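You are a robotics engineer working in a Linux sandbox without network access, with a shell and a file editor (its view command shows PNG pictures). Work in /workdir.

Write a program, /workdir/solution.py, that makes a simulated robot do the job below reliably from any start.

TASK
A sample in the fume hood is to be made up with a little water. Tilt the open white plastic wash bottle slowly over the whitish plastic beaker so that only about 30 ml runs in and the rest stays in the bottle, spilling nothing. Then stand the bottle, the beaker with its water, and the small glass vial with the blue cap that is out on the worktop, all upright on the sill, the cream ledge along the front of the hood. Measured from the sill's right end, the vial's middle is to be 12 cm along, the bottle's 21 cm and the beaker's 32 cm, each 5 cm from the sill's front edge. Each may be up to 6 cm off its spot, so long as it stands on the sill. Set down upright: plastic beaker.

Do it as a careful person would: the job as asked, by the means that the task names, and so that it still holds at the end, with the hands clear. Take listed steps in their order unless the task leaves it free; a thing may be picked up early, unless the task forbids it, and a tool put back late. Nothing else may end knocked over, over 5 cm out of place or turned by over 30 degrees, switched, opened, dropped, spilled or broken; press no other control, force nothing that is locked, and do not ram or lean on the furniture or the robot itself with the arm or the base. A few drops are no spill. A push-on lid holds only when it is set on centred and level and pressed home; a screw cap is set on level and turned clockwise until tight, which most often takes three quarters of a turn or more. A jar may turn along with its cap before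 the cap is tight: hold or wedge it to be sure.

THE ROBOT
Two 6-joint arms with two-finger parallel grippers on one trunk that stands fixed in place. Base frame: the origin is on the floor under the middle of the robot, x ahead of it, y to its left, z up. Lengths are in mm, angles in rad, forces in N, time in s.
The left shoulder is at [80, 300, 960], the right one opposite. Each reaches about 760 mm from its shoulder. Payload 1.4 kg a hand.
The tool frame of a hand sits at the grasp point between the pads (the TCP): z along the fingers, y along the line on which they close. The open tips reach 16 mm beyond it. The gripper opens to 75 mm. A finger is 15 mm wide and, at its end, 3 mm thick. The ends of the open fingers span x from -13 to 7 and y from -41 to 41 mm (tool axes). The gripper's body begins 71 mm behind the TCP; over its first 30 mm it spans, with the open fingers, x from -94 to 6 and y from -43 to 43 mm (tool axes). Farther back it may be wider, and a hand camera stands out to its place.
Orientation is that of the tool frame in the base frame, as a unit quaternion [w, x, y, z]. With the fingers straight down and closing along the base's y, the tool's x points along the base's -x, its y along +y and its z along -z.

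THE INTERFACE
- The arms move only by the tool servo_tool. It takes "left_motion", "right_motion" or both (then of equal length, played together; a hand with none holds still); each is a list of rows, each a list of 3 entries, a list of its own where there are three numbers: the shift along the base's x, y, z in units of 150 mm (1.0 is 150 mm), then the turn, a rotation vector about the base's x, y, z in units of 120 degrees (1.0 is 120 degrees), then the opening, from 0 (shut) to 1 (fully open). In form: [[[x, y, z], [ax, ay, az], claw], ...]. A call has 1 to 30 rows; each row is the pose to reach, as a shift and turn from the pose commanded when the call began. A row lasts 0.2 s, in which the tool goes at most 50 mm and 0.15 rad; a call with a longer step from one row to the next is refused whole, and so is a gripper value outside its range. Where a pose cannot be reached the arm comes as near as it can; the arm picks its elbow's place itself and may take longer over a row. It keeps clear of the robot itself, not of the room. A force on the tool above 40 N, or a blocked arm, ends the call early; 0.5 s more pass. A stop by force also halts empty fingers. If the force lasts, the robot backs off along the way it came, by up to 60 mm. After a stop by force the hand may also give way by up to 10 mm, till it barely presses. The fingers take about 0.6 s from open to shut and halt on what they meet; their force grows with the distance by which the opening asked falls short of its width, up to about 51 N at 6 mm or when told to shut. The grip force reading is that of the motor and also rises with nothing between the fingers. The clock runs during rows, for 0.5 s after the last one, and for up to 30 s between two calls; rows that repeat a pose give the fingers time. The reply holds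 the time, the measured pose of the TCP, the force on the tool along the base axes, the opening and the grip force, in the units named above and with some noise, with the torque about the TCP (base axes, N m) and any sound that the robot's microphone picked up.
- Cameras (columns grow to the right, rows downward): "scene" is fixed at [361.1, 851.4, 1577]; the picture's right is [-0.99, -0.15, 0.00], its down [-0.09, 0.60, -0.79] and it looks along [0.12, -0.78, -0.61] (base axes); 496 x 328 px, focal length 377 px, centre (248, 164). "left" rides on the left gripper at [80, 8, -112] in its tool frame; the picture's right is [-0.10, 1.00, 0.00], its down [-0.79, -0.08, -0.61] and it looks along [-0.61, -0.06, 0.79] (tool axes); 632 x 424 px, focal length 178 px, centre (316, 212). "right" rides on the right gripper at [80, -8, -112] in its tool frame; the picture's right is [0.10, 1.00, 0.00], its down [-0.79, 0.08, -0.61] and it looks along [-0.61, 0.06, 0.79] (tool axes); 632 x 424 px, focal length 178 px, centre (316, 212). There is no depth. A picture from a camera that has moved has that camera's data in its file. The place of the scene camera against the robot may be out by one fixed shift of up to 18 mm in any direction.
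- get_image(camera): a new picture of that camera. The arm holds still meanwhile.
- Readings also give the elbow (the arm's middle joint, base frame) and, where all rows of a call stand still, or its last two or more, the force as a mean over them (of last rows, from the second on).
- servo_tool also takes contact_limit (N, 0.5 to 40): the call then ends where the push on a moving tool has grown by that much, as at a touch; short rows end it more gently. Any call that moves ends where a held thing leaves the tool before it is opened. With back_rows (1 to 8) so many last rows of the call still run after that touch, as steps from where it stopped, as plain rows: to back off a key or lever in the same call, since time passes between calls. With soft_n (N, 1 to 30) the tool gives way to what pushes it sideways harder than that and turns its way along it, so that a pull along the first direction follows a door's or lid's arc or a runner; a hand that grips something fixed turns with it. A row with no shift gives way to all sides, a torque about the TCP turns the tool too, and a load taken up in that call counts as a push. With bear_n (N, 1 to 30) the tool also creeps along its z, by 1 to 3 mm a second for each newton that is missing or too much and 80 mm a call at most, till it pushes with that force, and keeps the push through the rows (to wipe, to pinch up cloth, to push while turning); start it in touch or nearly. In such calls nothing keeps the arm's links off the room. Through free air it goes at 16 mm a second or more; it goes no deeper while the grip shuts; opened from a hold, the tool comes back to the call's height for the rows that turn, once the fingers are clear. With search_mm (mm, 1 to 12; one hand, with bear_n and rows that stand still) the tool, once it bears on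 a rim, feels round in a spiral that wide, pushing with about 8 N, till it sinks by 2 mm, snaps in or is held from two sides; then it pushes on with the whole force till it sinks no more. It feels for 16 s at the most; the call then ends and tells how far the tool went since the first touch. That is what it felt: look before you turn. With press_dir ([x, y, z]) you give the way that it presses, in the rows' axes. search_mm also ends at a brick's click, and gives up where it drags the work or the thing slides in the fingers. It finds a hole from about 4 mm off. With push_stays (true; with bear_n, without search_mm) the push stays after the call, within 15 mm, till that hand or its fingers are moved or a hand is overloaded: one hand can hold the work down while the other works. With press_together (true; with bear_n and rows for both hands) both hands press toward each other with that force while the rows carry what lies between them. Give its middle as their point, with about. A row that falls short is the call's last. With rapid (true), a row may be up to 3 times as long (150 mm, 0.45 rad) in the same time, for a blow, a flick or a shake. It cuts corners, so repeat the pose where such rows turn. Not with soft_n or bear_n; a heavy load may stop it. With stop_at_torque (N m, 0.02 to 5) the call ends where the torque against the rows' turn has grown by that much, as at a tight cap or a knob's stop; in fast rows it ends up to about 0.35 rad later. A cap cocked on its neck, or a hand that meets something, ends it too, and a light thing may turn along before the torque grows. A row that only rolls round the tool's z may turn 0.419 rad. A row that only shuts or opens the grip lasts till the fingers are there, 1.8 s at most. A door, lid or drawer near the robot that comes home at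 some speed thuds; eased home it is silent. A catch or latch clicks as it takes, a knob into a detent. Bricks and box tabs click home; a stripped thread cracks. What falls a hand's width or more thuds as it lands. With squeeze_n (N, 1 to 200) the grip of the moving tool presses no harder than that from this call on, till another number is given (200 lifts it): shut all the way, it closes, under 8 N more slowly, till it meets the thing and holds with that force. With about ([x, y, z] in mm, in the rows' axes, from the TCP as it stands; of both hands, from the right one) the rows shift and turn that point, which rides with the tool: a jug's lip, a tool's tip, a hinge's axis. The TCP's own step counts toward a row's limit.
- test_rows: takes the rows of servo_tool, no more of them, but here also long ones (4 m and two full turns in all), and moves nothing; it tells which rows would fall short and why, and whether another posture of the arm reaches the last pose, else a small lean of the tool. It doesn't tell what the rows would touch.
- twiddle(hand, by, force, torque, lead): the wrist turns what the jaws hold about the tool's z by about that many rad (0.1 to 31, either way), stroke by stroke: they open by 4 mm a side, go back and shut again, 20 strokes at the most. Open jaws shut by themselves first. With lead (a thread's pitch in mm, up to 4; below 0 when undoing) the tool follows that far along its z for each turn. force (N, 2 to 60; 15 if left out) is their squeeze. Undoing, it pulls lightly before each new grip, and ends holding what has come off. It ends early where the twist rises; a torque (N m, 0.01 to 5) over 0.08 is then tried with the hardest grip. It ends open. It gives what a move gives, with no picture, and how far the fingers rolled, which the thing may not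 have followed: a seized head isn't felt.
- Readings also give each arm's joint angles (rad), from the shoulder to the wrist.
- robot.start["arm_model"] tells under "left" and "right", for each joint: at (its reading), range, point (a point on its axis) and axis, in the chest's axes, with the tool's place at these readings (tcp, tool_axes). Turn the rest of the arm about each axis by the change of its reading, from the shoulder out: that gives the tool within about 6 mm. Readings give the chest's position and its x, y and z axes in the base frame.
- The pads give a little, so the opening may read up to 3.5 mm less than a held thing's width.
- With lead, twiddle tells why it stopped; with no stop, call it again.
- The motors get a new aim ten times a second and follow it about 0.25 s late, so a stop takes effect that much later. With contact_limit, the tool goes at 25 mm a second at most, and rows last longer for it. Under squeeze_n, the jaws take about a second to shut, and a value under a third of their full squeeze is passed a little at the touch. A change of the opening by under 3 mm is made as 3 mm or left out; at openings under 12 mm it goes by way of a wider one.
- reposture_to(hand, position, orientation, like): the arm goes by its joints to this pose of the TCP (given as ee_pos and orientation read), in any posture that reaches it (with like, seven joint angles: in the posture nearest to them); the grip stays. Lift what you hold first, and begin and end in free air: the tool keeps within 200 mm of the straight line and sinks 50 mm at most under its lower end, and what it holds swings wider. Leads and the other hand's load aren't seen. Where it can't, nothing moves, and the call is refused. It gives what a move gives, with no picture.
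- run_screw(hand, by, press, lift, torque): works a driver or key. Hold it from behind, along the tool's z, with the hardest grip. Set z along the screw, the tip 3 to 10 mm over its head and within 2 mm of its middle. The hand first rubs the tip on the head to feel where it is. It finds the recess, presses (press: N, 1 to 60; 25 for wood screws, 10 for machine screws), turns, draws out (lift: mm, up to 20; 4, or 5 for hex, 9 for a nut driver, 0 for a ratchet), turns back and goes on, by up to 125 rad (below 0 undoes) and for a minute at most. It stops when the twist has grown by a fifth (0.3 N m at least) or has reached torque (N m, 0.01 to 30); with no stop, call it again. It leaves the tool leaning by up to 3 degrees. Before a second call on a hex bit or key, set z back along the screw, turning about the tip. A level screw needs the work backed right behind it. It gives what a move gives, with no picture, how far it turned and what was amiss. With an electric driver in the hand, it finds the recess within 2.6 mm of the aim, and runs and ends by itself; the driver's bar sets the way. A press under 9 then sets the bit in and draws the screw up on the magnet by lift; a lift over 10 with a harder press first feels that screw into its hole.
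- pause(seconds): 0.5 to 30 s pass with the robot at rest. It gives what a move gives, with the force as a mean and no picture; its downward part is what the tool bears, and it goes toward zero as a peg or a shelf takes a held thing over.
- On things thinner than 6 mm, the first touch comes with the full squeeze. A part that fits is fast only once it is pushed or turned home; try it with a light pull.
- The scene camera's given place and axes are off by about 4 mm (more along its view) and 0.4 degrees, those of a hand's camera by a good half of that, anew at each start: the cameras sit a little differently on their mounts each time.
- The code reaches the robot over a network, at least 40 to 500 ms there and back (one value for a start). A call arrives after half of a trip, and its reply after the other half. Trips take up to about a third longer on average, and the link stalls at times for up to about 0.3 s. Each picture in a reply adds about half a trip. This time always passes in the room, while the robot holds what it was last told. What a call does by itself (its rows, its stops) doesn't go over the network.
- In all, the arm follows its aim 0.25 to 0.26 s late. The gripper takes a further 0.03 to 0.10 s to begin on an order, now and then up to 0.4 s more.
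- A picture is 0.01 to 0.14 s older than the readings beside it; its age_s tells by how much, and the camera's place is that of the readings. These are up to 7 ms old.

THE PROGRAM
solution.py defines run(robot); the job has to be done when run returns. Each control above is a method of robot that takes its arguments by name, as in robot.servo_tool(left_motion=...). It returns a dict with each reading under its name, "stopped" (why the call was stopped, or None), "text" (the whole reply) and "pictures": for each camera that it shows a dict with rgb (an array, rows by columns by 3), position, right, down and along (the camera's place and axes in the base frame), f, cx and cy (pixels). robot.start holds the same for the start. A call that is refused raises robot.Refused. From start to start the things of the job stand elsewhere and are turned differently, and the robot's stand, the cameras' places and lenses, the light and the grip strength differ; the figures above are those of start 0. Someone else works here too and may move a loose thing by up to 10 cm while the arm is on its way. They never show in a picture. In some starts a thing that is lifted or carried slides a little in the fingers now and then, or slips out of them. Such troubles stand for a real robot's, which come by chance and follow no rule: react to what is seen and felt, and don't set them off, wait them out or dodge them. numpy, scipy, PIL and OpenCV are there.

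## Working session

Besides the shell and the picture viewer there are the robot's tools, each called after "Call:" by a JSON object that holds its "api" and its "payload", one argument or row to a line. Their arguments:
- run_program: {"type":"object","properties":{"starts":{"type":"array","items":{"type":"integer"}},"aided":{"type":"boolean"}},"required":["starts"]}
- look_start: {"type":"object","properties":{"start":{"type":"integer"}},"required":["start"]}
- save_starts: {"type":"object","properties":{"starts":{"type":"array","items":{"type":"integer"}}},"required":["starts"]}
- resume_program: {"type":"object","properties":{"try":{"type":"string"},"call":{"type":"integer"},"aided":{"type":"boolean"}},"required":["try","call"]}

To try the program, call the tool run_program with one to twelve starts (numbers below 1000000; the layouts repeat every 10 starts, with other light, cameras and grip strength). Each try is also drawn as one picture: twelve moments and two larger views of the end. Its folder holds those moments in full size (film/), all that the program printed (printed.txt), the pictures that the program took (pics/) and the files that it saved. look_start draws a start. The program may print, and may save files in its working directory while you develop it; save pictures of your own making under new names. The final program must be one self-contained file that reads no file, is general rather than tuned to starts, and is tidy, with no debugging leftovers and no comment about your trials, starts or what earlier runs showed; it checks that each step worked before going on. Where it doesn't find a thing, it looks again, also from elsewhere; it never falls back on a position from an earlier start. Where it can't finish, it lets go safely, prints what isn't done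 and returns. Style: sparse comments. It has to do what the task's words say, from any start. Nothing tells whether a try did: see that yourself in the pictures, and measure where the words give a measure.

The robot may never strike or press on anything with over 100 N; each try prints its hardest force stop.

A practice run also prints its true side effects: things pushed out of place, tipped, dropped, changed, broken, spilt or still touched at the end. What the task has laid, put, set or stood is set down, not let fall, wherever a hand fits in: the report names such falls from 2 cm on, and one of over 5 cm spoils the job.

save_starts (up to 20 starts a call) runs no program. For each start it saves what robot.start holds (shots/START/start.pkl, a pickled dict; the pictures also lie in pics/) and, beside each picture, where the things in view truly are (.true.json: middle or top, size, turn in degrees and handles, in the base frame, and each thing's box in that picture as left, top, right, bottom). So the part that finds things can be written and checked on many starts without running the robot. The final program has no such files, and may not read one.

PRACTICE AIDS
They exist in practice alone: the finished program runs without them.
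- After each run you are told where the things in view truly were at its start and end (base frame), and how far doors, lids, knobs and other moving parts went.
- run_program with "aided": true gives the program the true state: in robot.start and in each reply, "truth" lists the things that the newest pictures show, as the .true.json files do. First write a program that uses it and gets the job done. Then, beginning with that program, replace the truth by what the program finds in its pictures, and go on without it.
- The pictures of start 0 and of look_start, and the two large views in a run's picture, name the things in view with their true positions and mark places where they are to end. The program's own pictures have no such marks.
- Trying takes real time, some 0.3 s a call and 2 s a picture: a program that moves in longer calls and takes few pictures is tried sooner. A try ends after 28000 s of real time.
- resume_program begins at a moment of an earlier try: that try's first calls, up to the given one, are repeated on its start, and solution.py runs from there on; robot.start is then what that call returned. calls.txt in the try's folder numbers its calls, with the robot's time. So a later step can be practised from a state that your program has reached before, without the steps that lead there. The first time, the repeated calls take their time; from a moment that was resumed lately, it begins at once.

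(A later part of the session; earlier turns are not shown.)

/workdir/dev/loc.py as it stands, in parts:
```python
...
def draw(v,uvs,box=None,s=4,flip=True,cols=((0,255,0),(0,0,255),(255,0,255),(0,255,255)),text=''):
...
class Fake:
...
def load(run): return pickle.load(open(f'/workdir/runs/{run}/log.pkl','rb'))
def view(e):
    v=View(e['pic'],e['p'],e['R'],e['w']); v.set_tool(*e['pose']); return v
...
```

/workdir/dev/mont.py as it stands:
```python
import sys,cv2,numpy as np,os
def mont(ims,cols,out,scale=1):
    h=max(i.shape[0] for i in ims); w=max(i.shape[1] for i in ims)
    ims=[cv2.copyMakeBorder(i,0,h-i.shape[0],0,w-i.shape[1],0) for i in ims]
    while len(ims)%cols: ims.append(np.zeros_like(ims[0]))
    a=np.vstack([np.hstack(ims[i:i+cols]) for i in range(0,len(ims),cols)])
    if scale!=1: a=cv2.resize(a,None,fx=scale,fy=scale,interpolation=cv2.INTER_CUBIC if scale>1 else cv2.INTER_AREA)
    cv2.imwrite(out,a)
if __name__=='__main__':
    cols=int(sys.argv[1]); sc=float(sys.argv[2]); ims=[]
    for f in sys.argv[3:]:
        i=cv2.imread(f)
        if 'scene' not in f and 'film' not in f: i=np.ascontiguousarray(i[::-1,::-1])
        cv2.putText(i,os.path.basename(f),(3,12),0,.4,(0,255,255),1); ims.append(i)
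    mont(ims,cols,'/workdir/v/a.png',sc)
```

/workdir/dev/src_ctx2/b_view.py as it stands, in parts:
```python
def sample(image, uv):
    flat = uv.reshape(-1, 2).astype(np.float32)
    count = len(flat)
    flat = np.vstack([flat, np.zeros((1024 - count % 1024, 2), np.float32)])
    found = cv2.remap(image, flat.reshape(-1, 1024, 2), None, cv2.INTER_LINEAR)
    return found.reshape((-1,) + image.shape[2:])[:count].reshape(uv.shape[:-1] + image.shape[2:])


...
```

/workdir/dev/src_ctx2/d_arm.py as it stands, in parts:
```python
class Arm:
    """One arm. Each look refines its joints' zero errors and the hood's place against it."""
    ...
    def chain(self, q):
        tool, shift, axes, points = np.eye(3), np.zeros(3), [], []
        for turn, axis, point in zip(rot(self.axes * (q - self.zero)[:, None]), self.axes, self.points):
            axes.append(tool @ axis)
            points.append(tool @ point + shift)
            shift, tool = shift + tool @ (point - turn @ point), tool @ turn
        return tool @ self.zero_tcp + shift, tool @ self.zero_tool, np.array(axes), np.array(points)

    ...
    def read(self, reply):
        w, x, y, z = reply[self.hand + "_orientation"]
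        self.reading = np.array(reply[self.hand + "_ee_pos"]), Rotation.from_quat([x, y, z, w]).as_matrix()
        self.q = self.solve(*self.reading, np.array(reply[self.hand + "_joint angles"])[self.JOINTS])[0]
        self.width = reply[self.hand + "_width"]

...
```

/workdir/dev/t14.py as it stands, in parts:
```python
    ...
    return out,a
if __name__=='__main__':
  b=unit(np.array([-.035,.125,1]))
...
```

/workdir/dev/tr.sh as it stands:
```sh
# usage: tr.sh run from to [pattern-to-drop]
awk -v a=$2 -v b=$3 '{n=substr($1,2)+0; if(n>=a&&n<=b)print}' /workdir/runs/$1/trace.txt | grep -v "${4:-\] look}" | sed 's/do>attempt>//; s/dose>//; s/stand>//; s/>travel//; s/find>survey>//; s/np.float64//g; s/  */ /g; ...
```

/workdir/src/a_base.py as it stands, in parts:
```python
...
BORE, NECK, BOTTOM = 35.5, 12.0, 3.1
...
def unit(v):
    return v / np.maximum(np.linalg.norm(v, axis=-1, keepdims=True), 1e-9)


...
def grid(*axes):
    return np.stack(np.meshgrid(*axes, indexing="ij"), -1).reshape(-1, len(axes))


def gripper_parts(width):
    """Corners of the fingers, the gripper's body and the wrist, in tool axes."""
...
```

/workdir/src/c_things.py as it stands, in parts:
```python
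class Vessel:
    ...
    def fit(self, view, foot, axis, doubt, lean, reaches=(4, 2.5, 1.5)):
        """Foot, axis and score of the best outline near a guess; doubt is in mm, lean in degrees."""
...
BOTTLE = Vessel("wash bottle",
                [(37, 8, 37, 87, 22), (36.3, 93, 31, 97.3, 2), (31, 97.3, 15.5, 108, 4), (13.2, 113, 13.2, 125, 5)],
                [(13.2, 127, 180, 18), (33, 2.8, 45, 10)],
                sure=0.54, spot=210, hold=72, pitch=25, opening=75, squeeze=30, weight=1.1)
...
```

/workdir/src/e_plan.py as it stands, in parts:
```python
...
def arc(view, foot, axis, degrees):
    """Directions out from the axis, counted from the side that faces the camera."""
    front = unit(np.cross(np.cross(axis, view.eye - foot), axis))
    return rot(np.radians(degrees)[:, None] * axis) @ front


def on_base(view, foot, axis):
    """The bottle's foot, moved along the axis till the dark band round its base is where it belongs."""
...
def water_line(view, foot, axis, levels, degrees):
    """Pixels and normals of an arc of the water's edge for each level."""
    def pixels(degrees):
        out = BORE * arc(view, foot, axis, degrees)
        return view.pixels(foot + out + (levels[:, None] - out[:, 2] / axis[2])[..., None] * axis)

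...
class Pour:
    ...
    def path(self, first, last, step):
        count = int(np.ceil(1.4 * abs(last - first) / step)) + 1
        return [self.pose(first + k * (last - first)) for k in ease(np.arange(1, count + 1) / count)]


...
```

```bash
cd /workdir/dev; cat show.py crop.py; python3 - <<'E'
exec(open('loc.py').read())
for s in (0,2,4,11):
    L=load('008_start%d'%s); print(s,[(i,e['call']) for i,e in enumerate(L) if 'volume' in e['tag']])
L=load('007_start3'); print([(i,e['tag']) for i,e in enumerate(L)][5:30])
E
```

```text
import sys,pickle,cv2,numpy as np
sys.path.insert(0,'/workdir/dev')
from mont import mont
# usage: show.py log cols scale idx...
log=pickle.load(open(sys.argv[1],'rb'))
if len(sys.argv)==2:
    print([(i,e['tag'],e['cam']) for i,e in enumerate(log)]); sys.exit()
ims=[]
for i in sys.argv[4:]:
    e=log[int(i)]; im=np.ascontiguousarray(np.asarray(e['pic']['rgb'])[...,::-1])
    if e['cam']!='scene': im=np.ascontiguousarray(im[::-1,::-1])
    cv2.putText(im,'%s %s'%(i,e['tag']),(3,12),0,.45,(0,255,255),1); ims.append(im)
mont(ims,int(sys.argv[2]),'/workdir/v/a.png',float(sys.argv[3]))
import sys,pickle,cv2,numpy as np
sys.path.insert(0,'/workdir/dev')
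from mont import mont
# usage: crop.py cols scale x0,y0,x1,y1 (in flipped image) log:idx...
ims=[];cache={}
x0,y0,x1,y1=map(int,sys.argv[3].split(','));s=float(sys.argv[2])
for a in sys.argv[4:]:
    f,i=a.split(':'); 
    if f not in cache: cache[f]=pickle.load(open('/workdir/runs/%s/log.pkl'%f,'rb'))
    e=cache[f][int(i)]; im=np.ascontiguousarray(np.asarray(e['pic']['rgb'])[...,::-1])
    if e['cam']!='scene': im=np.ascontiguousarray(im[::-1,::-1])
    im=cv2.resize(im[y0:y1,x0:x1],None,fx=s,fy=s,interpolation=cv2.INTER_CUBIC)
    cv2.putText(im,'%s %s'%(a,e['tag']),(3,12),0,.45,(0,255,255),1); ims.append(im)
mont(ims,int(sys.argv[1]),'/workdir/v/a.png')
0 [(10, 24), (11, 27), (12, 30), (14, 37), (15, 40), (16, 43), (18, 50), (19, 53), (20, 56), (22, 62), (23, 65), (24, 68), (26, 74), (27, 77), (28, 80), (30, 86), (31, 89), (32, 92)]
2 [(10, 24), (11, 27), (12, 30), (22, 58), (23, 61), (24, 64), (29, 85), (30, 88), (31, 91), (36, 110), (37, 113), (38, 116)]
4 [(10, 24), (11, 27), (12, 30), (14, 37), (15, 40), (16, 43), (18, 50), (19, 53), (20, 56), (22, 62), (23, 65), (24, 68), (26, 74), (27, 77), (28, 80), (30, 86), (31, 89), (32, 92)]
11 [(10, 25), (11, 28), (12, 31), (14, 38), (15, 41), (16, 44), (18, 51), (19, 54), (20, 57), (22, 63), (23, 66), (24, 69), (26, 75), (27, 78), (28, 81), (30, 87), (31, 90), (32, 93)]
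[(5, 'pick'), (6, 'pick'), (7, 'pick'), (8, 'pour>volume'), (9, 'pour>volume'), (10, 'pour>volume'), (11, 'pour'), (12, 'pour'), (13, 'pour'), (14, 'pour'), (15, 'pour'), (16, 'pour'), (17, 'pour'), (18, 'pour>volume'), (19, 'pour>volume'), (20, 'pour>volume'), (21, 'place'), (22, 'place'), (23, 'place'), (24, 'place'), (25, 'pick>find'), (26, 'pick'), (27, 'pick'), (28, 'pick'), (29, 'pick')]
```

```bash
cd /workdir/dev; python3 crop.py 4 2.2 240,120,390,250 008_start0:10 008_start0:11 008_start0:12 008_start4:11 008_start2:11 008_start2:29 008_start2:30 008_start2:31 008_start2:36 008_start2:37 008_start2:38 008_start11:11
```

```text
(no output)
```

View /workdir/v/a.png

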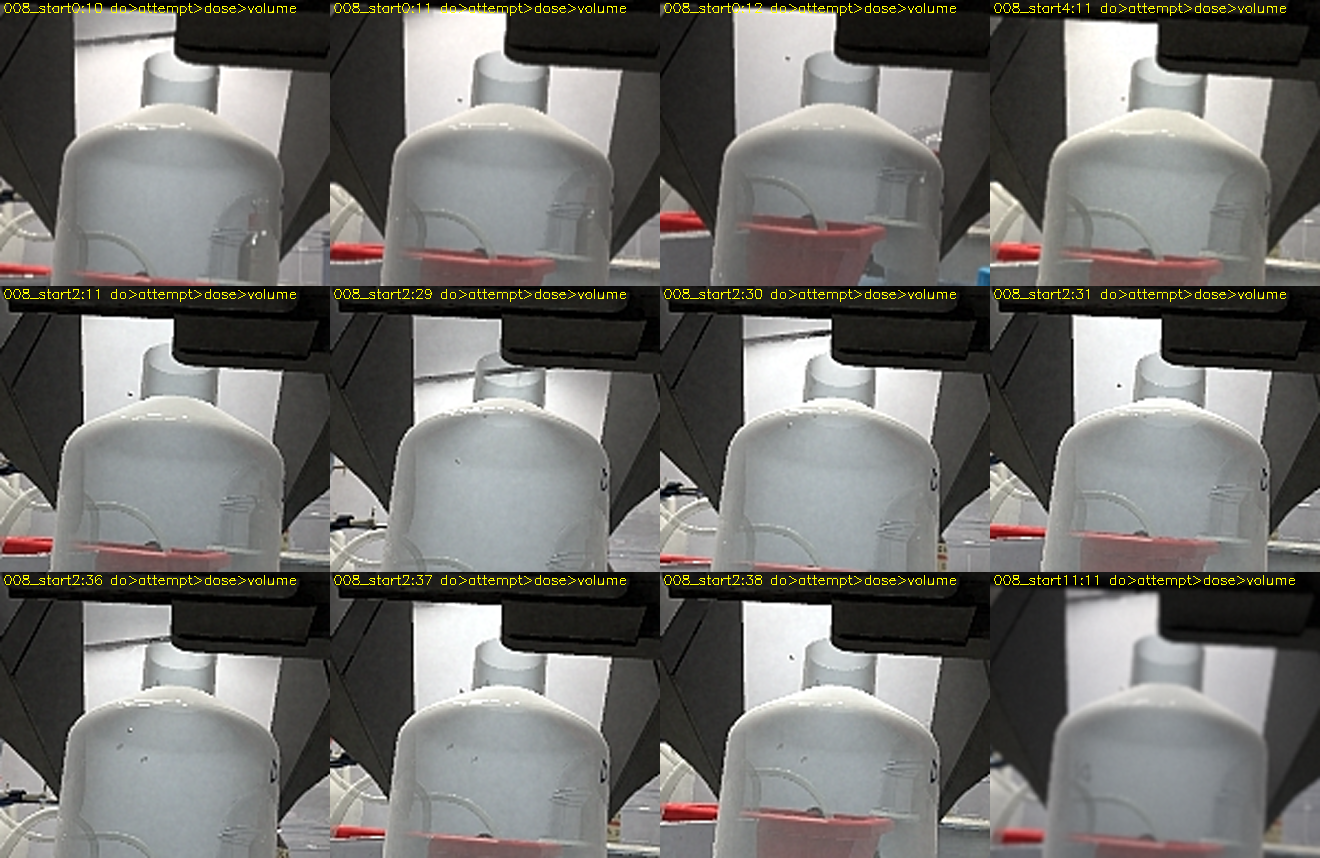

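```bash
cd /workdir/dev; python3 crop.py 4 2.0 235,245,400,375 008_start0:10 008_start0:11 008_start0:12 008_start4:11 008_start2:11 008_start2:29 008_start2:30 008_start2:31 008_start2:36 008_start2:37 008_start2:38 008_start11:11
```

```text
(no output)
```

View /workdir/v/a.png

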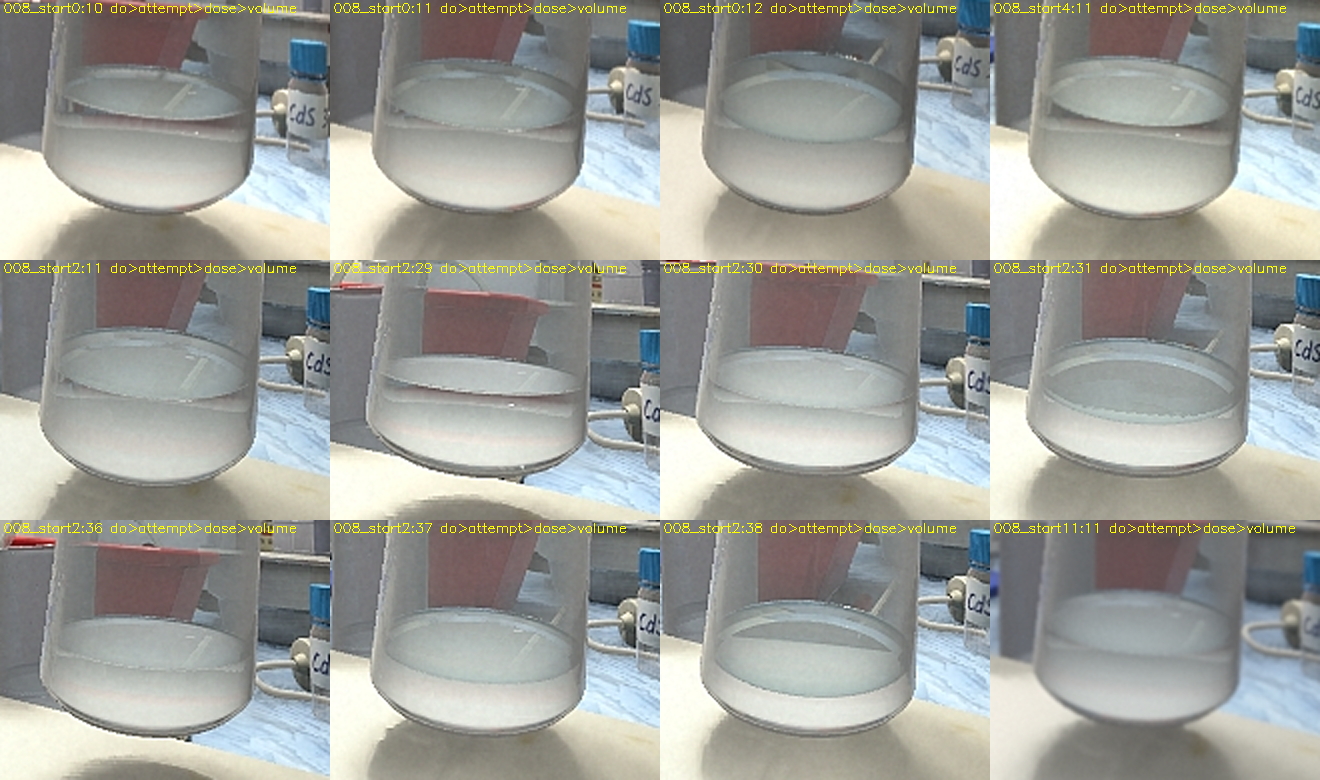

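```bash
cd /workdir; python3 - <<'E'
import json,glob,numpy as np
o=np.array([405,-210,918]); seen={}
for f in glob.glob('shots/2/**/*.true.json',recursive=True)+glob.glob('shots/12/**/*.true.json',recursive=True):
    d=json.load(open(f)); d=d if isinstance(d,list) else d.get('things',d)
    for t in d: seen[t['name']]=t
import pickle
for e in pickle.load(open('runs/008_start2/log.pkl','rb')): 
    for k,t in e['truth'].items(): seen.setdefault(k,t)
for k,t in seen.items():
    c=t.get('centre',t.get('top')); print(k,'C' if 'centre' in t else 'T',np.array(c)-o,t.get('size'),t.get('turn'))
E
grep -n "" runs/008_start2/calls.txt | sed -n '156,160p' | cut -c1-250
```

```text
wash bottle C [143. 106.  42.] [74.0, 74.0, 126.0] None
plastic beaker C [132. 296.  28.] [68.0, 65.0, 94.0] None
hood sill T [ 59. 410.   0.] [600.0, 60.0] None
sample vial C [215. 120.  18.] [27.0, 27.0, 80.0] None
pink sill note C [ 43. 631.  -1.] [47.0, 64.0, 3.0] None
steel cannula C [ 51. 685.   5.] [173.0, 32.0, 10.0] None
mantle plug C [-16. -83.  26.] [42.0, 58.0, 40.0] None
mantle socket switch C [-14. -50.  41.] None None
nitrogen knob C [-40. -68. 259.] None None
water feed hose C [180. 446.  79.] None None
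stirrer knob C [126. 708.   1.] None None
blue retort stand C [223. 475. 248.] [118.0, 157.0, 538.0] None
rubber septum C [241. 622. 148.] [21.0, 21.0, 15.0] None
mantle cord C [ 62. 242. -68.] None None
large joint clip C [232. 657. 151.] [36.0, 21.0, 19.0] None
foil collar C [240. 657. 127.] [144.0, 137.0, 15.0] None
three-neck flask C [240. 657.  93.] [102.0, 102.0, 121.0] None
desiccator tube C [ 97.  47. -70.] None None
blue cap C [215. 120.  51.] [25.0, 25.0, 21.0] None
red marker C [192. 215. -15.] [14.0, 118.0, 14.0] None
spout cap C [276. 106.  -8.] [50.0, 39.0, 171.0] None
white stirring rod C [243. 201. -18.] [8.0, 205.0, 8.0] None
red cooling bath C [257. 303.  29.] [182.0, 170.0, 101.0] None
desiccator stopcock C [382.  54. 103.] None None
side clamp screw C [275. 419. 154.] None None
mantle plus key C [130. 612.  17.] None None
mantle minus key C [130. 612.   4.] None None
mantle heat key C [130. 612.  -8.] None None
water pump C [252. 321.  28.] [45.0, 40.0, 92.0] None
side clamp C [272. 484. 154.] None None
amber bottle C [475. 186. 100.] [54.0, 54.0, 150.0] None
156:156 365.4 s get_image
157:157 371.9 s servo_tool
158:158 373.9 s servo_tool
159:159 374.3 s get_image
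160:160 377.2 s servo_tool
```

```bash
cd /workdir; python3 - <<'E'
import cv2,glob
fs=sorted(glob.glob('runs/008_start2/film/*')); print(fs)
E
```

```text
['runs/008_start2/film/00_0s.png', 'runs/008_start2/film/01_29s.png', 'runs/008_start2/film/02_48s.png', 'runs/008_start2/film/03_73s.png', 'runs/008_start2/film/04_96s.png', 'runs/008_start2/film/05_116s.png', 'runs/008_start2/film/06_153s.png', 'runs/008_start2/film/07_185s.png', 'runs/008_start2/film/08_234s.png', 'runs/008_start2/film/09_297s.png', 'runs/008_start2/film/10_354s.png', 'runs/008_start2/film/11_439s.png']
```

```bash
cd /workdir/dev; python3 show.py ../runs/008_start2/log.pkl 1 1.6 1; cat > t33.py <<'E'
exec(open('loc.py').read())
L=load('008_start2'); v=view(L[1]); print(v.eye, v.rgb.shape)
im=cv2.resize(v.rgb[...,::-1],None,fx=2,fy=2,interpolation=cv2.INTER_CUBIC)
for (x,y),c in (((-8,0),(0,0,255)),((-8,20),(0,255,0)),((20,0),(255,0,0)),((-30,0),(0,255,255))):
    for z in np.arange(0,300,10):
        p=v.pixels(np.array([x,y,z*1.0]))*2+.5; cv2.circle(im,(int(p[0]),int(p[1])),2,c,-1)
cv2.imwrite('/workdir/v/a.png',im[::-1,::-1])
E
python3 t33.py
```

```text
[-246.5  551.2  148.4] (424, 632, 3)
```

View /workdir/v/a.png

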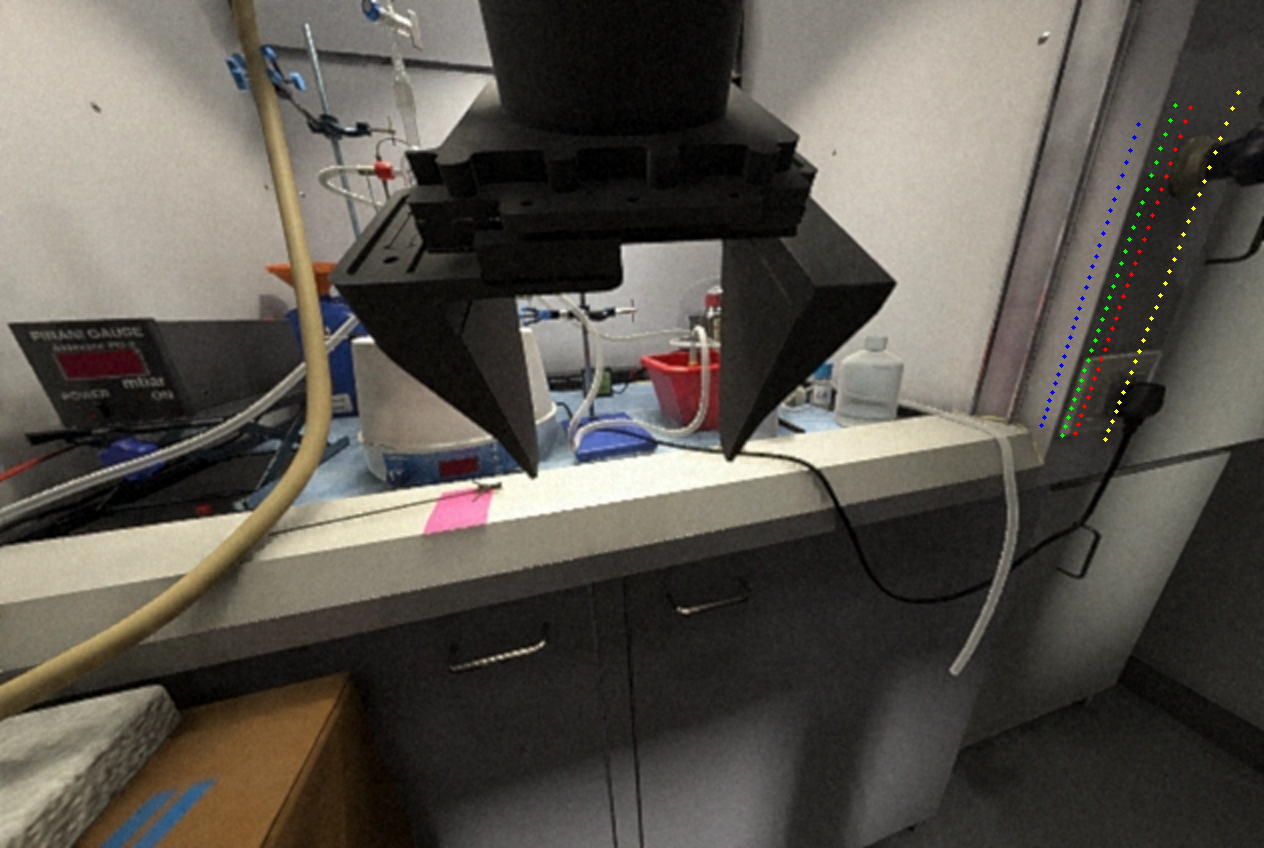

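```bash
cd /workdir/dev; cat > t34.py <<'E'
exec(open('loc.py').read())
a=Arm(Fake(2),'right'); print(a.points, a.axes, a.zero_tcp, a.robot.start['right_elbow'])
for run,s in (('008_start2',2),('007_start3',3)):
    L=load(run); a=Arm(Fake(s),'right')
    for i,e in enumerate(L):
        if e['cam']!='right' or 'errors' not in e: continue
        pts=a.chain(e['q']+e['errors'])[3]-e['origin']
        d=unit(pts[3,:2]-pts[2,:2]); c=np.array([-8,0])-pts[2,:2]
        t=np.clip(c@d,0,np.linalg.norm(pts[3,:2]-pts[2,:2]))
        dist=np.linalg.norm(c-t*d)
        if dist<70: print(run,i,e.get('call'),e['tag'][-16:],'tcp',e['pose'][0].round(),'el',pts[2].round(),'w1',pts[3].round(),'w2',pts[4].round(),'d %.0f'%dist, 'yaw %.0f'%np.degrees(np.arctan2(e['pose'][1][1,2],e['pose'][1][0,2])))
E
python3 t34.py
```

```text
[[  60.1 -300.2  919. ]
 [  76.2 -312.   959.9]
 [  81.2 -315.7 1223.8]
 [ 280.5 -461.7 1274.9]
 [ 312.6 -485.3 1201.1]
 [ 280.9 -461.9 1165.6]] [[ 0.   0.   1. ]
 [ 0.6  0.8  0. ]
 [ 0.6  0.8  0. ]
 [ 0.6  0.8  0. ]
 [-0.8  0.6 -0. ]
 [ 0.   0.  -1. ]] [ 237.8 -461.4 1034.3] [80.9, -315.0, 1224.0]
008_start2 8 17 ttempt>dose>pick tcp [145. 106.  54.] el [-247.  -38.  291.] w1 [-29.  67. 219.] w2 [ 46. 103. 211.] d 69 yaw 6
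008_start2 9 21 ttempt>dose>pick tcp [146. 106.  91.] el [-251.  -40.  293.] w1 [-25.  68. 259.] w2 [ 50. 103. 250.] d 68 yaw 6
008_start2 56 159 tempt>stand>pick tcp [143. 103.  86.] el [-232.  -38.  278.] w1 [  1.  58. 280.] w2 [ 76.  89. 260.] d 50 yaw 15
008_start2 57 161 tempt>stand>pick tcp [172. 118.  74.] el [-208.  -26.  263.] w1 [ 25.  72. 264.] w2 [100. 104. 245.] d 54 yaw 14
008_start2 58 163 tempt>stand>pick tcp [184. 117.  53.] el [-193.  -22.  253.] w1 [ 41.  73. 246.] w2 [116. 104. 226.] d 49 yaw 14
008_start2 59 165 tempt>stand>pick tcp [184. 117.  49.] el [-193.  -23.  253.] w1 [ 41.  72. 241.] w2 [116. 102. 221.] d 48 yaw 15
008_start2 60 167 tempt>stand>pick tcp [184. 115.  48.] el [-193.  -23.  253.] w1 [ 40.  72. 240.] w2 [116. 102. 220.] d 48 yaw 14
008_start2 61 169 tempt>stand>pick tcp [214. 129.  40.] el [-169.  -13.  232.] w1 [ 64.  82. 227.] w2 [141. 112. 210.] d 48 yaw 15
008_start2 62 173 tempt>stand>pick tcp [212. 125.  62.] el [-160.  -11.  222.] w1 [ 72.  82. 257.] w2 [147. 112. 236.] d 47 yaw 15
007_start3 36 100 pick tcp [142.  98.  96.] el [-263.  -15.  291.] w1 [-22.  54. 272.] w2 [ 58.  77. 260.] d 56 yaw 14
007_start3 37 102 pick tcp [166. 111.  75.] el [-237.   -5.  281.] w1 [  2.  68. 251.] w2 [ 82.  93. 240.] d 62 yaw 14
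007_start3 38 104 pick tcp [181. 116.  64.] el [-224.   -2.  275.] w1 [ 15.  70. 237.] w2 [ 94.  94. 227.] d 60 yaw 15
007_start3 39 106 pick tcp [214. 123.  39.] el [-191.    8.  254.] w1 [ 47.  79. 212.] w2 [127. 103. 203.] d 60 yaw 14
007_start3 40 110 pick tcp [217. 125.  87.] el [-191.    8.  254.] w1 [ 51.  80. 260.] w2 [131. 103. 250.] d 59 yaw 14
```

```bash
cd /workdir/dev; python3 crop.py 3 2.2 225,215,410,365 007_start3:8 007_start3:9 007_start3:10 007_start3:18 007_start3:19 007_start3:20; python3 - <<'E'
exec(open('loc.py').read())
L=load('007_start3')
for i in (8,9,10,18,19,20): print(L[i]['pose'][0],[f[1] for f in L[i]['fits']][-1:])
E
grep -h "level" ../runs/008_*/trace.txt | cut -c1-80
```

```text
[101.5 169.6 150. ] [array([105.1, 173.2,  76.4])]
[103.5 151.5 166.5] [array([108.4, 154.1,  92.9])]
[103.3 139.3 182.9] [array([108.6, 142.7, 109.2])]
[105.3 169.5 156.7] [array([107.1, 172. ,  81.6])]
[104.3 154.  171.9] [array([112.9, 157.6,  98.3])]
[104.4 139.8 185.4] [array([112.6, 142.7, 111.8])]
[30 53s] level 24.526871248892697 [52.8 61.  72. ]
[43 78s] level 24.757743423138088 [56.4 17.5 24.9]
[56 100s] level 24.595094265484917 [58.1 64.  13.9]
[68 120s] level 24.607633805795242 [58.1 16.9 24.8]
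[80 140s] level 24.716872276157368 [57.1 17.  24.7]
[92 161s] level 24.569227098301933 [57.5 64.1 13.8]
[31 54s] level 19.04659404983735 [19.6 18.9 68.8]
[44 79s] level 19.383522344388165 [19.9 61.   8.7]
[57 101s] level 19.735094978934296 [19.7 60.8  8.8]
[69 122s] level 18.839798821364102 [19.7 60.6  8.8]
[81 141s] level 19.7819525412238 [19.8 60.7  8.7]
[93 162s] level 19.036817175945906 [19.9 60.8  8.9]
[30 61s] level 22.377376815352967 [22.7 22.4 21.9]
[64 132s] level 22.38649265851746 [22.7 22.4 21.9]
[91 214s] level 16.33413979801919 [16.7 52.4  8.7]
[116 284s] level 13.545807932407726 [44.8 13.5  6.5]
[30 51s] level 26.77806288577995 [25.6 25.  24.8]
[43 75s] level 27.093947051796505 [25.4 24.9 27.1]
[56 96s] level 26.937371305663234 [25.5 24.9 27.2]
[68 117s] level 24.897098821252523 [25.6 24.9 27.2]
[80 137s] level 24.859906276355947 [25.2 26.8 27.2]
[92 157s] level 26.987479744368205 [25.3 26.9 27.1]
```

View /workdir/v/a.png

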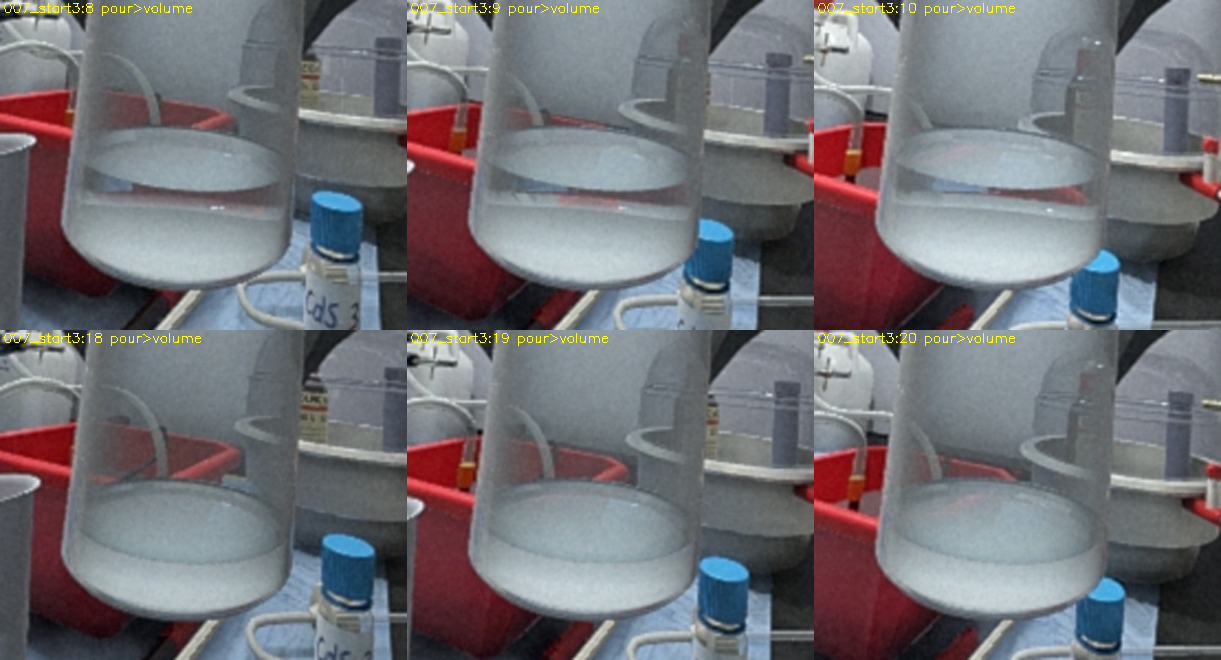

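```bash
cd /workdir/dev; cat > t35.py <<'E'
exec(open('loc.py').read())
def sight(e):
    v=view(e); f=[f for f in e['fits'] if f[0]=='wash bottle'][-1]; foot,axis=f[1],f[2]
    foot,axis,_=BOTTLE.fit(v,foot,axis,2,1.5,(2,1.5))
    foot,axis,_=BOTTLE.fit(v,on_base(v,foot,axis),axis,1,1.5,(1.2,1.2))
    return v,on_base(v,foot,axis),axis
if __name__=='__main__':
    ims=[]
    for run,idx in (('008_start11',(10,11,12,22,23,24)),('008_start4',(10,11,12)),('008_start2',(36,37,38)),('007_start3',(8,10,19))):
        L=load(run)
        for i in idx:
            v,foot,axis=sight(L[i]); levels=np.arange(40,0,-0.2)
            uv,_=water_line(v,foot,axis,levels,np.r_[np.arange(-70,70,1.0),np.arange(105,255,1.0)])
            im=sample(v.rgb,uv)[...,::-1].astype(np.float32); im=np.clip((im-im.mean())*2.2+128,0,255).astype(np.uint8).copy()
            for z in (10,20,30): cv2.line(im,(136,int((40-z)*5)),(144,int((40-z)*5)),(0,255,0),1)
            cv2.putText(im,run[4:]+':%d'%i,(3,12),0,.42,(0,255,255),1); ims.append(im)
    mont(ims,3,'/workdir/v/a.png')
E
python3 t35.py
```

```text
(no output)
```

View /workdir/v/a.png

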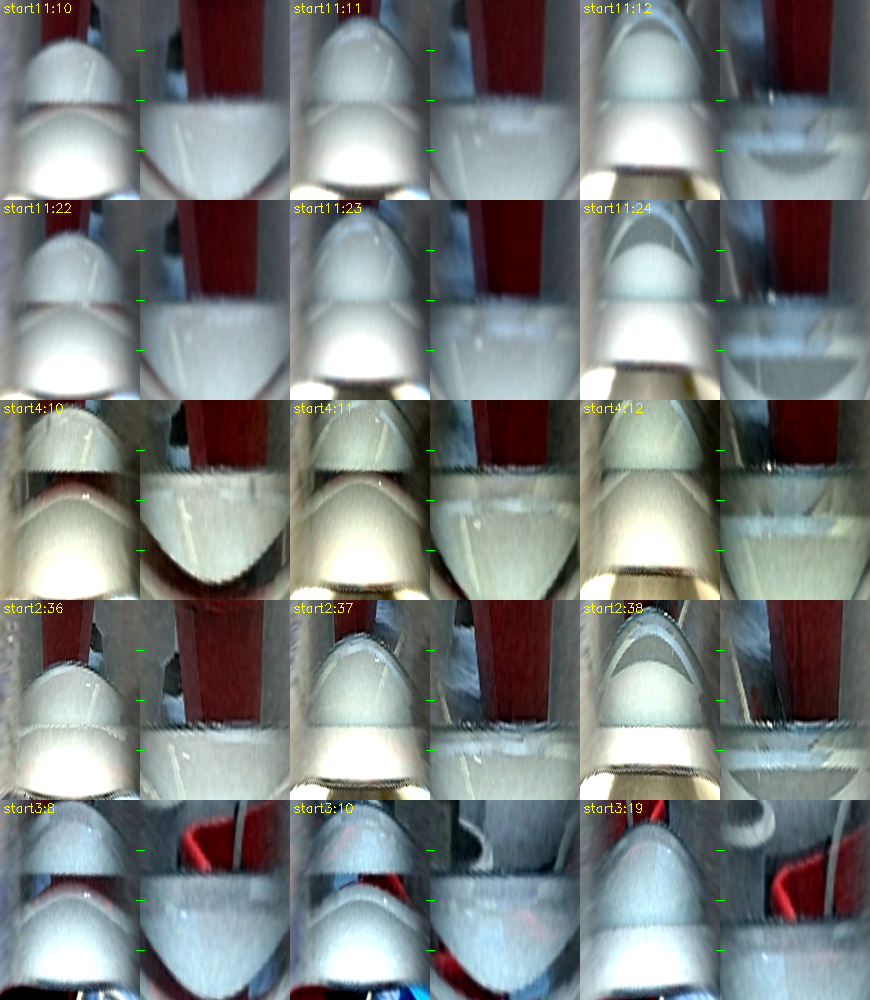

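```bash
cd /workdir/dev; cat > t36.py <<'E'
exec(open('t35.py').read().split("if __name__")[0])
import os
if not os.path.exists('/workdir/v/S.pkl'):
    S={}
    for run in ('008_start0','008_start11','008_start4','008_start2','007_start3'):
        L=load(run); idx=[i for i,e in enumerate(L) if 'volume' in e['tag']]
        for k in range(0,len(idx),3): S[run,idx[k]]=[(L[i],)+sight(L[i])[1:] for i in idx[k:k+3]]
    pickle.dump(S,open('/workdir/v/S.pkl','wb'))
S=pickle.load(open('/workdir/v/S.pkl','rb'))
from scipy.ndimage import gaussian_filter1d
levels=np.arange(4,70,0.1)
def prof(v,foot,axis,sig=9):
    out=[]
    for deg in (np.arange(-55,56,2.),np.arange(125,236,2.)):
        o=BORE*arc(v,foot,axis,deg)
        im=sample(v.smooth,v.pixels(foot+o+(levels[:,None]-o[:,2]/axis[2])[...,None]*axis))
        out.append(-gaussian_filter1d(np.log(im[...,1]+10),sig,axis=0,order=1)*sig*2.5)
    return np.tanh(np.abs(out[0])/0.1).mean(1),np.tanh(out[1]/0.1).mean(1)
for k,ss in S.items():
    P=np.array([prof(view(e),f,a) for e,f,a in ss])
    m=P.mean(0); tot=m[1]+0.5*m[0]*(levels>9); b=tot.argmax(); win=np.abs(levels-levels[b])<2.5
    pk=lambda p:levels[win][p[win].argmax()]
    print(k,'%.1f sc %.2f 2nd %.2f@%.0f'%(levels[b],tot[b],tot[np.abs(levels-levels[b])>3].max(),levels[np.abs(levels-levels[b])>3][tot[np.abs(levels-levels[b])>3].argmax()]),'far',np.array([pk(p[1]) for p in P]),'%.1f'%pk(m[1]),'near',np.array([pk(p[0]) for p in P]),'%.1f'%pk(m[0]))
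E
python3 t36.py
```

```text
('008_start0', 10) 23.9 sc 0.91 2nd 0.65@21 far [22.1 25.6 25.2] 25.3 near [22.9 23.6 21.5] 23.7
('008_start0', 14) 24.4 sc 0.97 2nd 0.65@21 far [25.2 24.9 25.4] 25.1 near [23.3 24.1 22.4] 24.0
('008_start0', 18) 25.0 sc 0.92 2nd 0.60@22 far [25.5 25.  25.6] 25.4 near [23.5 24.3 22.5] 23.0
('008_start0', 22) 25.0 sc 0.95 2nd 0.63@22 far [25.5 25.  25.5] 25.3 near [23.5 24.2 22.6] 23.1
('008_start0', 26) 24.7 sc 1.02 2nd 0.61@16 far [25.2 25.  25.4] 25.2 near [23.4 24.5 22.6] 23.1
('008_start0', 30) 24.8 sc 0.92 2nd 0.63@22 far [25.4 25.1 25.6] 25.3 near [23.5 24.1 22.5] 24.1
('008_start11', 10) 19.3 sc 1.17 2nd 0.66@22 far [19.2 19.  19.9] 19.2 near [19.8 17.3 18.8] 19.3
('008_start11', 14) 19.6 sc 1.16 2nd 0.60@16 far [19.4 19.2 20.5] 19.4 near [19.9 17.5 18.9] 19.6
('008_start11', 18) 19.5 sc 1.15 2nd 0.63@23 far [19.4 19.2 20.4] 19.3 near [19.9 17.4 18.9] 19.6
('008_start11', 22) 19.6 sc 1.15 2nd 0.59@16 far [19.4 19.1 20.5] 19.3 near [19.9 17.4 19. ] 19.6
('008_start11', 26) 19.5 sc 1.17 2nd 0.61@23 far [19.4 19.2 20.2] 19.3 near [19.9 17.3 19. ] 19.6
('008_start11', 30) 19.5 sc 1.15 2nd 0.64@23 far [19.5 19.3 20.7] 19.4 near [19.9 17.4 18.9] 19.6
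('008_start4', 10) 25.7 sc 1.28 2nd 0.65@29 far [25.4 25.2 27.3] 25.1 near [25.5 26.3 26.8] 26.6
('008_start4', 14) 26.1 sc 1.25 2nd 0.65@23 far [25.5 25.3 27.6] 25.7 near [25.9 26.4 27.1] 26.7
('008_start4', 18) 26.0 sc 1.24 2nd 0.65@23 far [25.5 25.3 27.6] 25.0 near [25.9 26.4 27.1] 26.7
('008_start4', 22) 26.1 sc 1.23 2nd 0.66@23 far [25.4 25.3 27.9] 25.1 near [25.9 26.3 27.1] 26.7
('008_start4', 26) 26.1 sc 1.24 2nd 0.65@23 far [25.4 25.4 27.7] 25.2 near [26.  26.4 27. ] 26.7
('008_start4', 30) 26.0 sc 1.24 2nd 0.59@23 far [25.4 25.3 27.6] 25.3 near [25.9 26.4 27.1] 26.7
('008_start2', 10) 22.7 sc 1.22 2nd 0.56@26 far [22.7 22.5 22.2] 22.3 near [22.9 23.4 21.7] 23.6
('008_start2', 22) 22.5 sc 1.39 2nd 0.55@17 far [22.7 22.3 21.9] 22.1 near [22.5 22.6 22.9] 22.8
('008_start2', 29) 16.6 sc 1.29 2nd 0.62@20 far [16.8 16.5 16.2] 16.3 near [16.9 14.9 16.6] 17.4
('008_start2', 36) 13.7 sc 1.20 2nd 0.75@17 far [14.1 13.7 16.2] 13.5 near [11.2 14.1 14.2] 14.5
('007_start3', 8) 24.7 sc 1.44 2nd 0.73@18 far [25.  24.9 24.3] 24.5 near [25.1 24.9 25.1] 25.1
('007_start3', 18) 14.4 sc 1.31 2nd 0.77@10 far [14.3 15.  15. ] 14.7 near [14.9 14.  13.7] 14.1
```

```bash
cd /workdir; cat runs/008_start4/printed.txt | uniq -c; sh dev/tr.sh 008_start4 94 190 "\] look\|\] move" | cut -c1-170
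```

```text
      6 trouble: the beaker stands where the bottle can't be tilted over it
      1 placed wash bottle [ 50.7 205.4  -0.4] 0.42841569564268944 0.8675546797357278
      2 trouble: the beaker isn't seen in the hand
      1 placed beaker [ 64.2 283.7   1.4] 0.8080768062932359 0.7934084606092845
      1 trouble: a pose is out of the right arm's reach
      4 trouble: the right hand has no clear way in
[95 164s] spot bottle [50. 205. 0.]
[97 166s] hand bottle [50.5 204.8 19.4] tilt 0.3 score 0.76 tool [4.7 -0.5 -0.4] pitch 34.7 roll -0.5 | mid [51. 205. 83.] true [52. 202. 84.] 2
[99 168s] hand bottle [50.3 204.6 8.3] tilt 0.2 score 0.80 tool [4.8 -0.4 -0.6] pitch 35.0 roll -0.4 | mid [50. 205. 72.] true [51. 202. 73.] 1
[101 172s] hand bottle [50.7 205.7 -0.6] tilt 0.5 score 0.74 tool [4.9 -0.3 -0.5] pitch 34.9 roll -0.4 | mid [50. 205. 63.] true [51. 202. 64.] 1
[103 176s] grip right 75.0 0.0
[106 182s] near bottle [50.7 205.4 -0.4] tilt 0.4 score 0.87 tool [6. -0.4 97.1] pitch 34.1 roll -0.5 | mid [50. 205. 63.] true [50. 202. 63.] 0
[108 185s] all bottle [54.7 203. -2.6] tilt 0.5 score 0.71 tool [-135.2 -184.9 223. ] pitch 50.0 roll -0.2 | mid [54. 203. 61.] true [50. 202. 63.] 0
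[108 185s] all beaker [138.2 289.8 -20.7] tilt 9.5 score 0.79 tool [-127.4 -60.3 259.9] pitch 56.8 roll 6.4 | mid [136. 297. 25.] true [132. 296. 28.] 7
[108 185s] all vial [50. 120. 0.] tilt 0.0 score 0.00 tool [-149.8 -257.4 268.5] pitch 49.7 roll 0.2 | mid [50. 120. 40.] true [215. 120. 18.] 0
[110 192s] near beaker [134.5 290.2 -20. ] tilt 8.4 score 0.85 tool [-0.1 -4.9 102.7] pitch 41.6 roll -0.5 | mid [133. 297. 26.] true [132. 296. 28.] 7
[112 194s] near beaker [132.4 289.1 -18.5] tilt 8.3 score 0.85 tool [1.1 -0.1 66. ] pitch 41.5 roll -0.1 | mid [131. 296. 27.] true [132. 296. 28.] 7
[114 196s] near beaker [131.7 288.1 -17.3] tilt 8.3 score 0.81 tool [1. 0.2 46.3] pitch 41.9 roll -0.2 | mid [130. 295. 28.] true [132. 296. 28.] 7
[115 196s] near beaker [131.5 287.7 -16.8] tilt 8.4 score 0.80 tool [1. 0.1 46.3] pitch 42.0 roll -0.1 | mid [130. 294. 29.] true [132. 296. 28.] 7
[116 196s] near beaker [131.9 287.5 -16.6] tilt 8.4 score 0.80 tool [0.7 0.2 46.7] pitch 41.9 roll -0.1 | mid [130. 294. 29.] true [132. 296. 28.] 7
[118 202s] near beaker [130.9 287. -16.8] tilt 8.4 score 0.70 tool [1.3 -0.6 7.5] pitch 42.5 roll -0.1 | mid [129. 294. 29.] true [132. 296. 28.] 7
[119 204s] grip left 63.8 15.1
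[122 209s] hand beaker [132.7 284.5 19.1] tilt 8.4 score 0.69 tool [2.7 0. 2.9] pitch 42.2 roll 0.1 | mid [131. 291. 65.] true [136. 293. 63.] 8
[122 209s] spot beaker [59. 286. 0.]
[126 216s] hand beaker [59.6 284.6 23.8] tilt 0.3 score 0.64 tool [1.9 0.2 3.4] pitch 42.3 roll 0.0 | mid [59. 285. 70.] true [63. 287. 69.] 1
[128 219s] hand beaker [59.2 284.5 9.3] tilt 0.2 score 0.58 tool [1.8 0.3 3.9] pitch 42.0 roll 0.1 | mid [59. 285. 55.] true [62. 287. 55.] 1
[132 226s] spot beaker [59. 286. 0.]
[134 229s] hand beaker [58.8 285.6 24.4] tilt 0.3 score 0.64 tool [1.9 0.1 3.6] pitch 42.2 roll -0.0 | mid [59. 286. 70.] true [62. 288. 70.] 1
[136 231s] hand beaker [59.1 285.3 6.9] tilt 0.2 score 0.58 tool [1.9 0.4 3.6] pitch 42.3 roll 0.2 | mid [59. 285. 53.] true [62. 288. 52.] 1
[140 239s] spot beaker [59. 286. 0.]
[142 241s] hand beaker [59.2 286.3 23.1] tilt 0.3 score 0.61 tool [2. 0.2 3.6] pitch 42.2 roll -0.0 | mid [59. 286. 69.] true [62. 288. 69.] 1
[144 243s] hand beaker [57.8 285. 6.5] tilt 0.4 score 0.57 tool [1.6 -0.1 3.7] pitch 42.2 roll 0.2 | mid [58. 285. 53.] true [61. 288. 52.] 1
[146 247s] hand beaker [63.2 284. 1.5] tilt 0.8 score 0.57 tool [1.7 -0.4 2.9] pitch 41.8 roll 0.6 | mid [63. 284. 48.] true [66. 286. 47.] 0
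[148 250s] grip left 74.4 0.1
[151 257s] near beaker [64.2 283.7 1.4] tilt 0.8 score 0.79 tool [-10.2 5.7 100.3] pitch 43.5 roll 0.6 | mid [64. 284. 47.] true [66. 286. 47.] 0
[153 260s] all bottle [46.4 200.3 0. ] tilt 1.1 score 0.70 tool [12.3 58.1 122.8] pitch 50.6 roll -0.2 | mid [48. 200. 64.] true [50. 202. 63.] 0
[153 260s] all beaker [65. 283.3 -0.5] tilt 0.5 score 0.71 tool [-4.8 135.9 155.1] pitch 52.2 roll 0.2 | mid [65. 283. 45.] true [66. 286. 47.] 0
[153 260s] all vial [214.1 120. -22.7] tilt 0.3 score 0.50 tool [-71.3 -54.8 253.2] pitch 51.4 roll 0.1 | mid [214. 120. 17.] true [215. 120. 18.] 0
[156 269s] near vial [215.9 122.4 -23.3] tilt 0.8 score 0.55 tool [-5.7 0.7 99.9] pitch 41.6 roll 0.7 | mid [216. 123. 17.] true [215. 120. 18.] 0
[158 271s] near vial [218.2 123.8 -24.4] tilt 0.9 score 0.68 tool [-0.5 1.7 70.2] pitch 42.4 roll 0.6 | mid [218. 124. 16.] true [215. 120. 18.] 0
[160 274s] near vial [218. 123.9 -24.9] tilt 0.7 score 0.68 tool [1.2 -0. 45.3] pitch 42.0 roll -0.3 | mid [218. 124. 15.] true [215. 120. 18.] 0
[161 274s] near vial [217.3 124.6 -24.8] tilt 0.7 score 0.68 tool [1.4 0.2 45. ] pitch 41.8 roll -0.6 | mid [218. 125. 15.] true [215. 120. 18.] 0
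[162 274s] near vial [217.6 125. -24.7] tilt 0.8 score 0.68 tool [1.2 0.3 45.3] pitch 41.6 roll -0.8 | mid [218. 125. 15.] true [215. 120. 18.] 0
[164 279s] near vial [211.9 122.4 -23.7] tilt 0.5 score 0.68 tool [2.2 -2.1 -0.1] pitch 43.3 roll -0.5 | mid [212. 122. 16.] true [215. 120. 18.] 0
[165 283s] grip right 25.6 16.5
[168 288s] spot vial [49.5 120. 0. ]
[170 291s] spot vial [49.5 120. 0. ]
[172 295s] spot vial [49.5 120. 0. ]
[174 298s] spot vial [49.5 120. 0. ]
```

```bash
cd /workdir/dev; cat > t37.py <<'E'
exec(open('loc.py').read())
L=load('008_start2')
print([(i,e['cam'],e['tag'][-12:]) for i,e in enumerate(L) if e['cam']=='left'][:12])
ims=[]
for li,ri in ((13,12),(25,24)):
    v=view(L[li]); tcp,tool=L[ri]['pose']
    pts=tcp+grid([70,90],[-18,2],[-122,-102])@tool.T
    ims.append(draw(v,[v.pixels(pts),v.pixels(tcp+np.vstack(gripper_parts(72))@tool.T)],s=5))
mont(ims,2,'/workdir/v/a.png')
E
python3 t37.py
```

```text
[(1, 'left', 'do>find_hood'), (13, 'left', '>find>survey'), (25, 'left', '>find>survey'), (28, 'left', 'mpt>dose>tip'), (32, 'left', '>find>survey'), (35, 'left', 'mpt>dose>tip'), (43, 'left', '>find>survey'), (44, 'left', 't>stand>pick'), (45, 'left', 't>stand>pick'), (46, 'left', 't>stand>pick'), (47, 'left', 't>stand>pick'), (48, 'left', 't>stand>pick')]
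```

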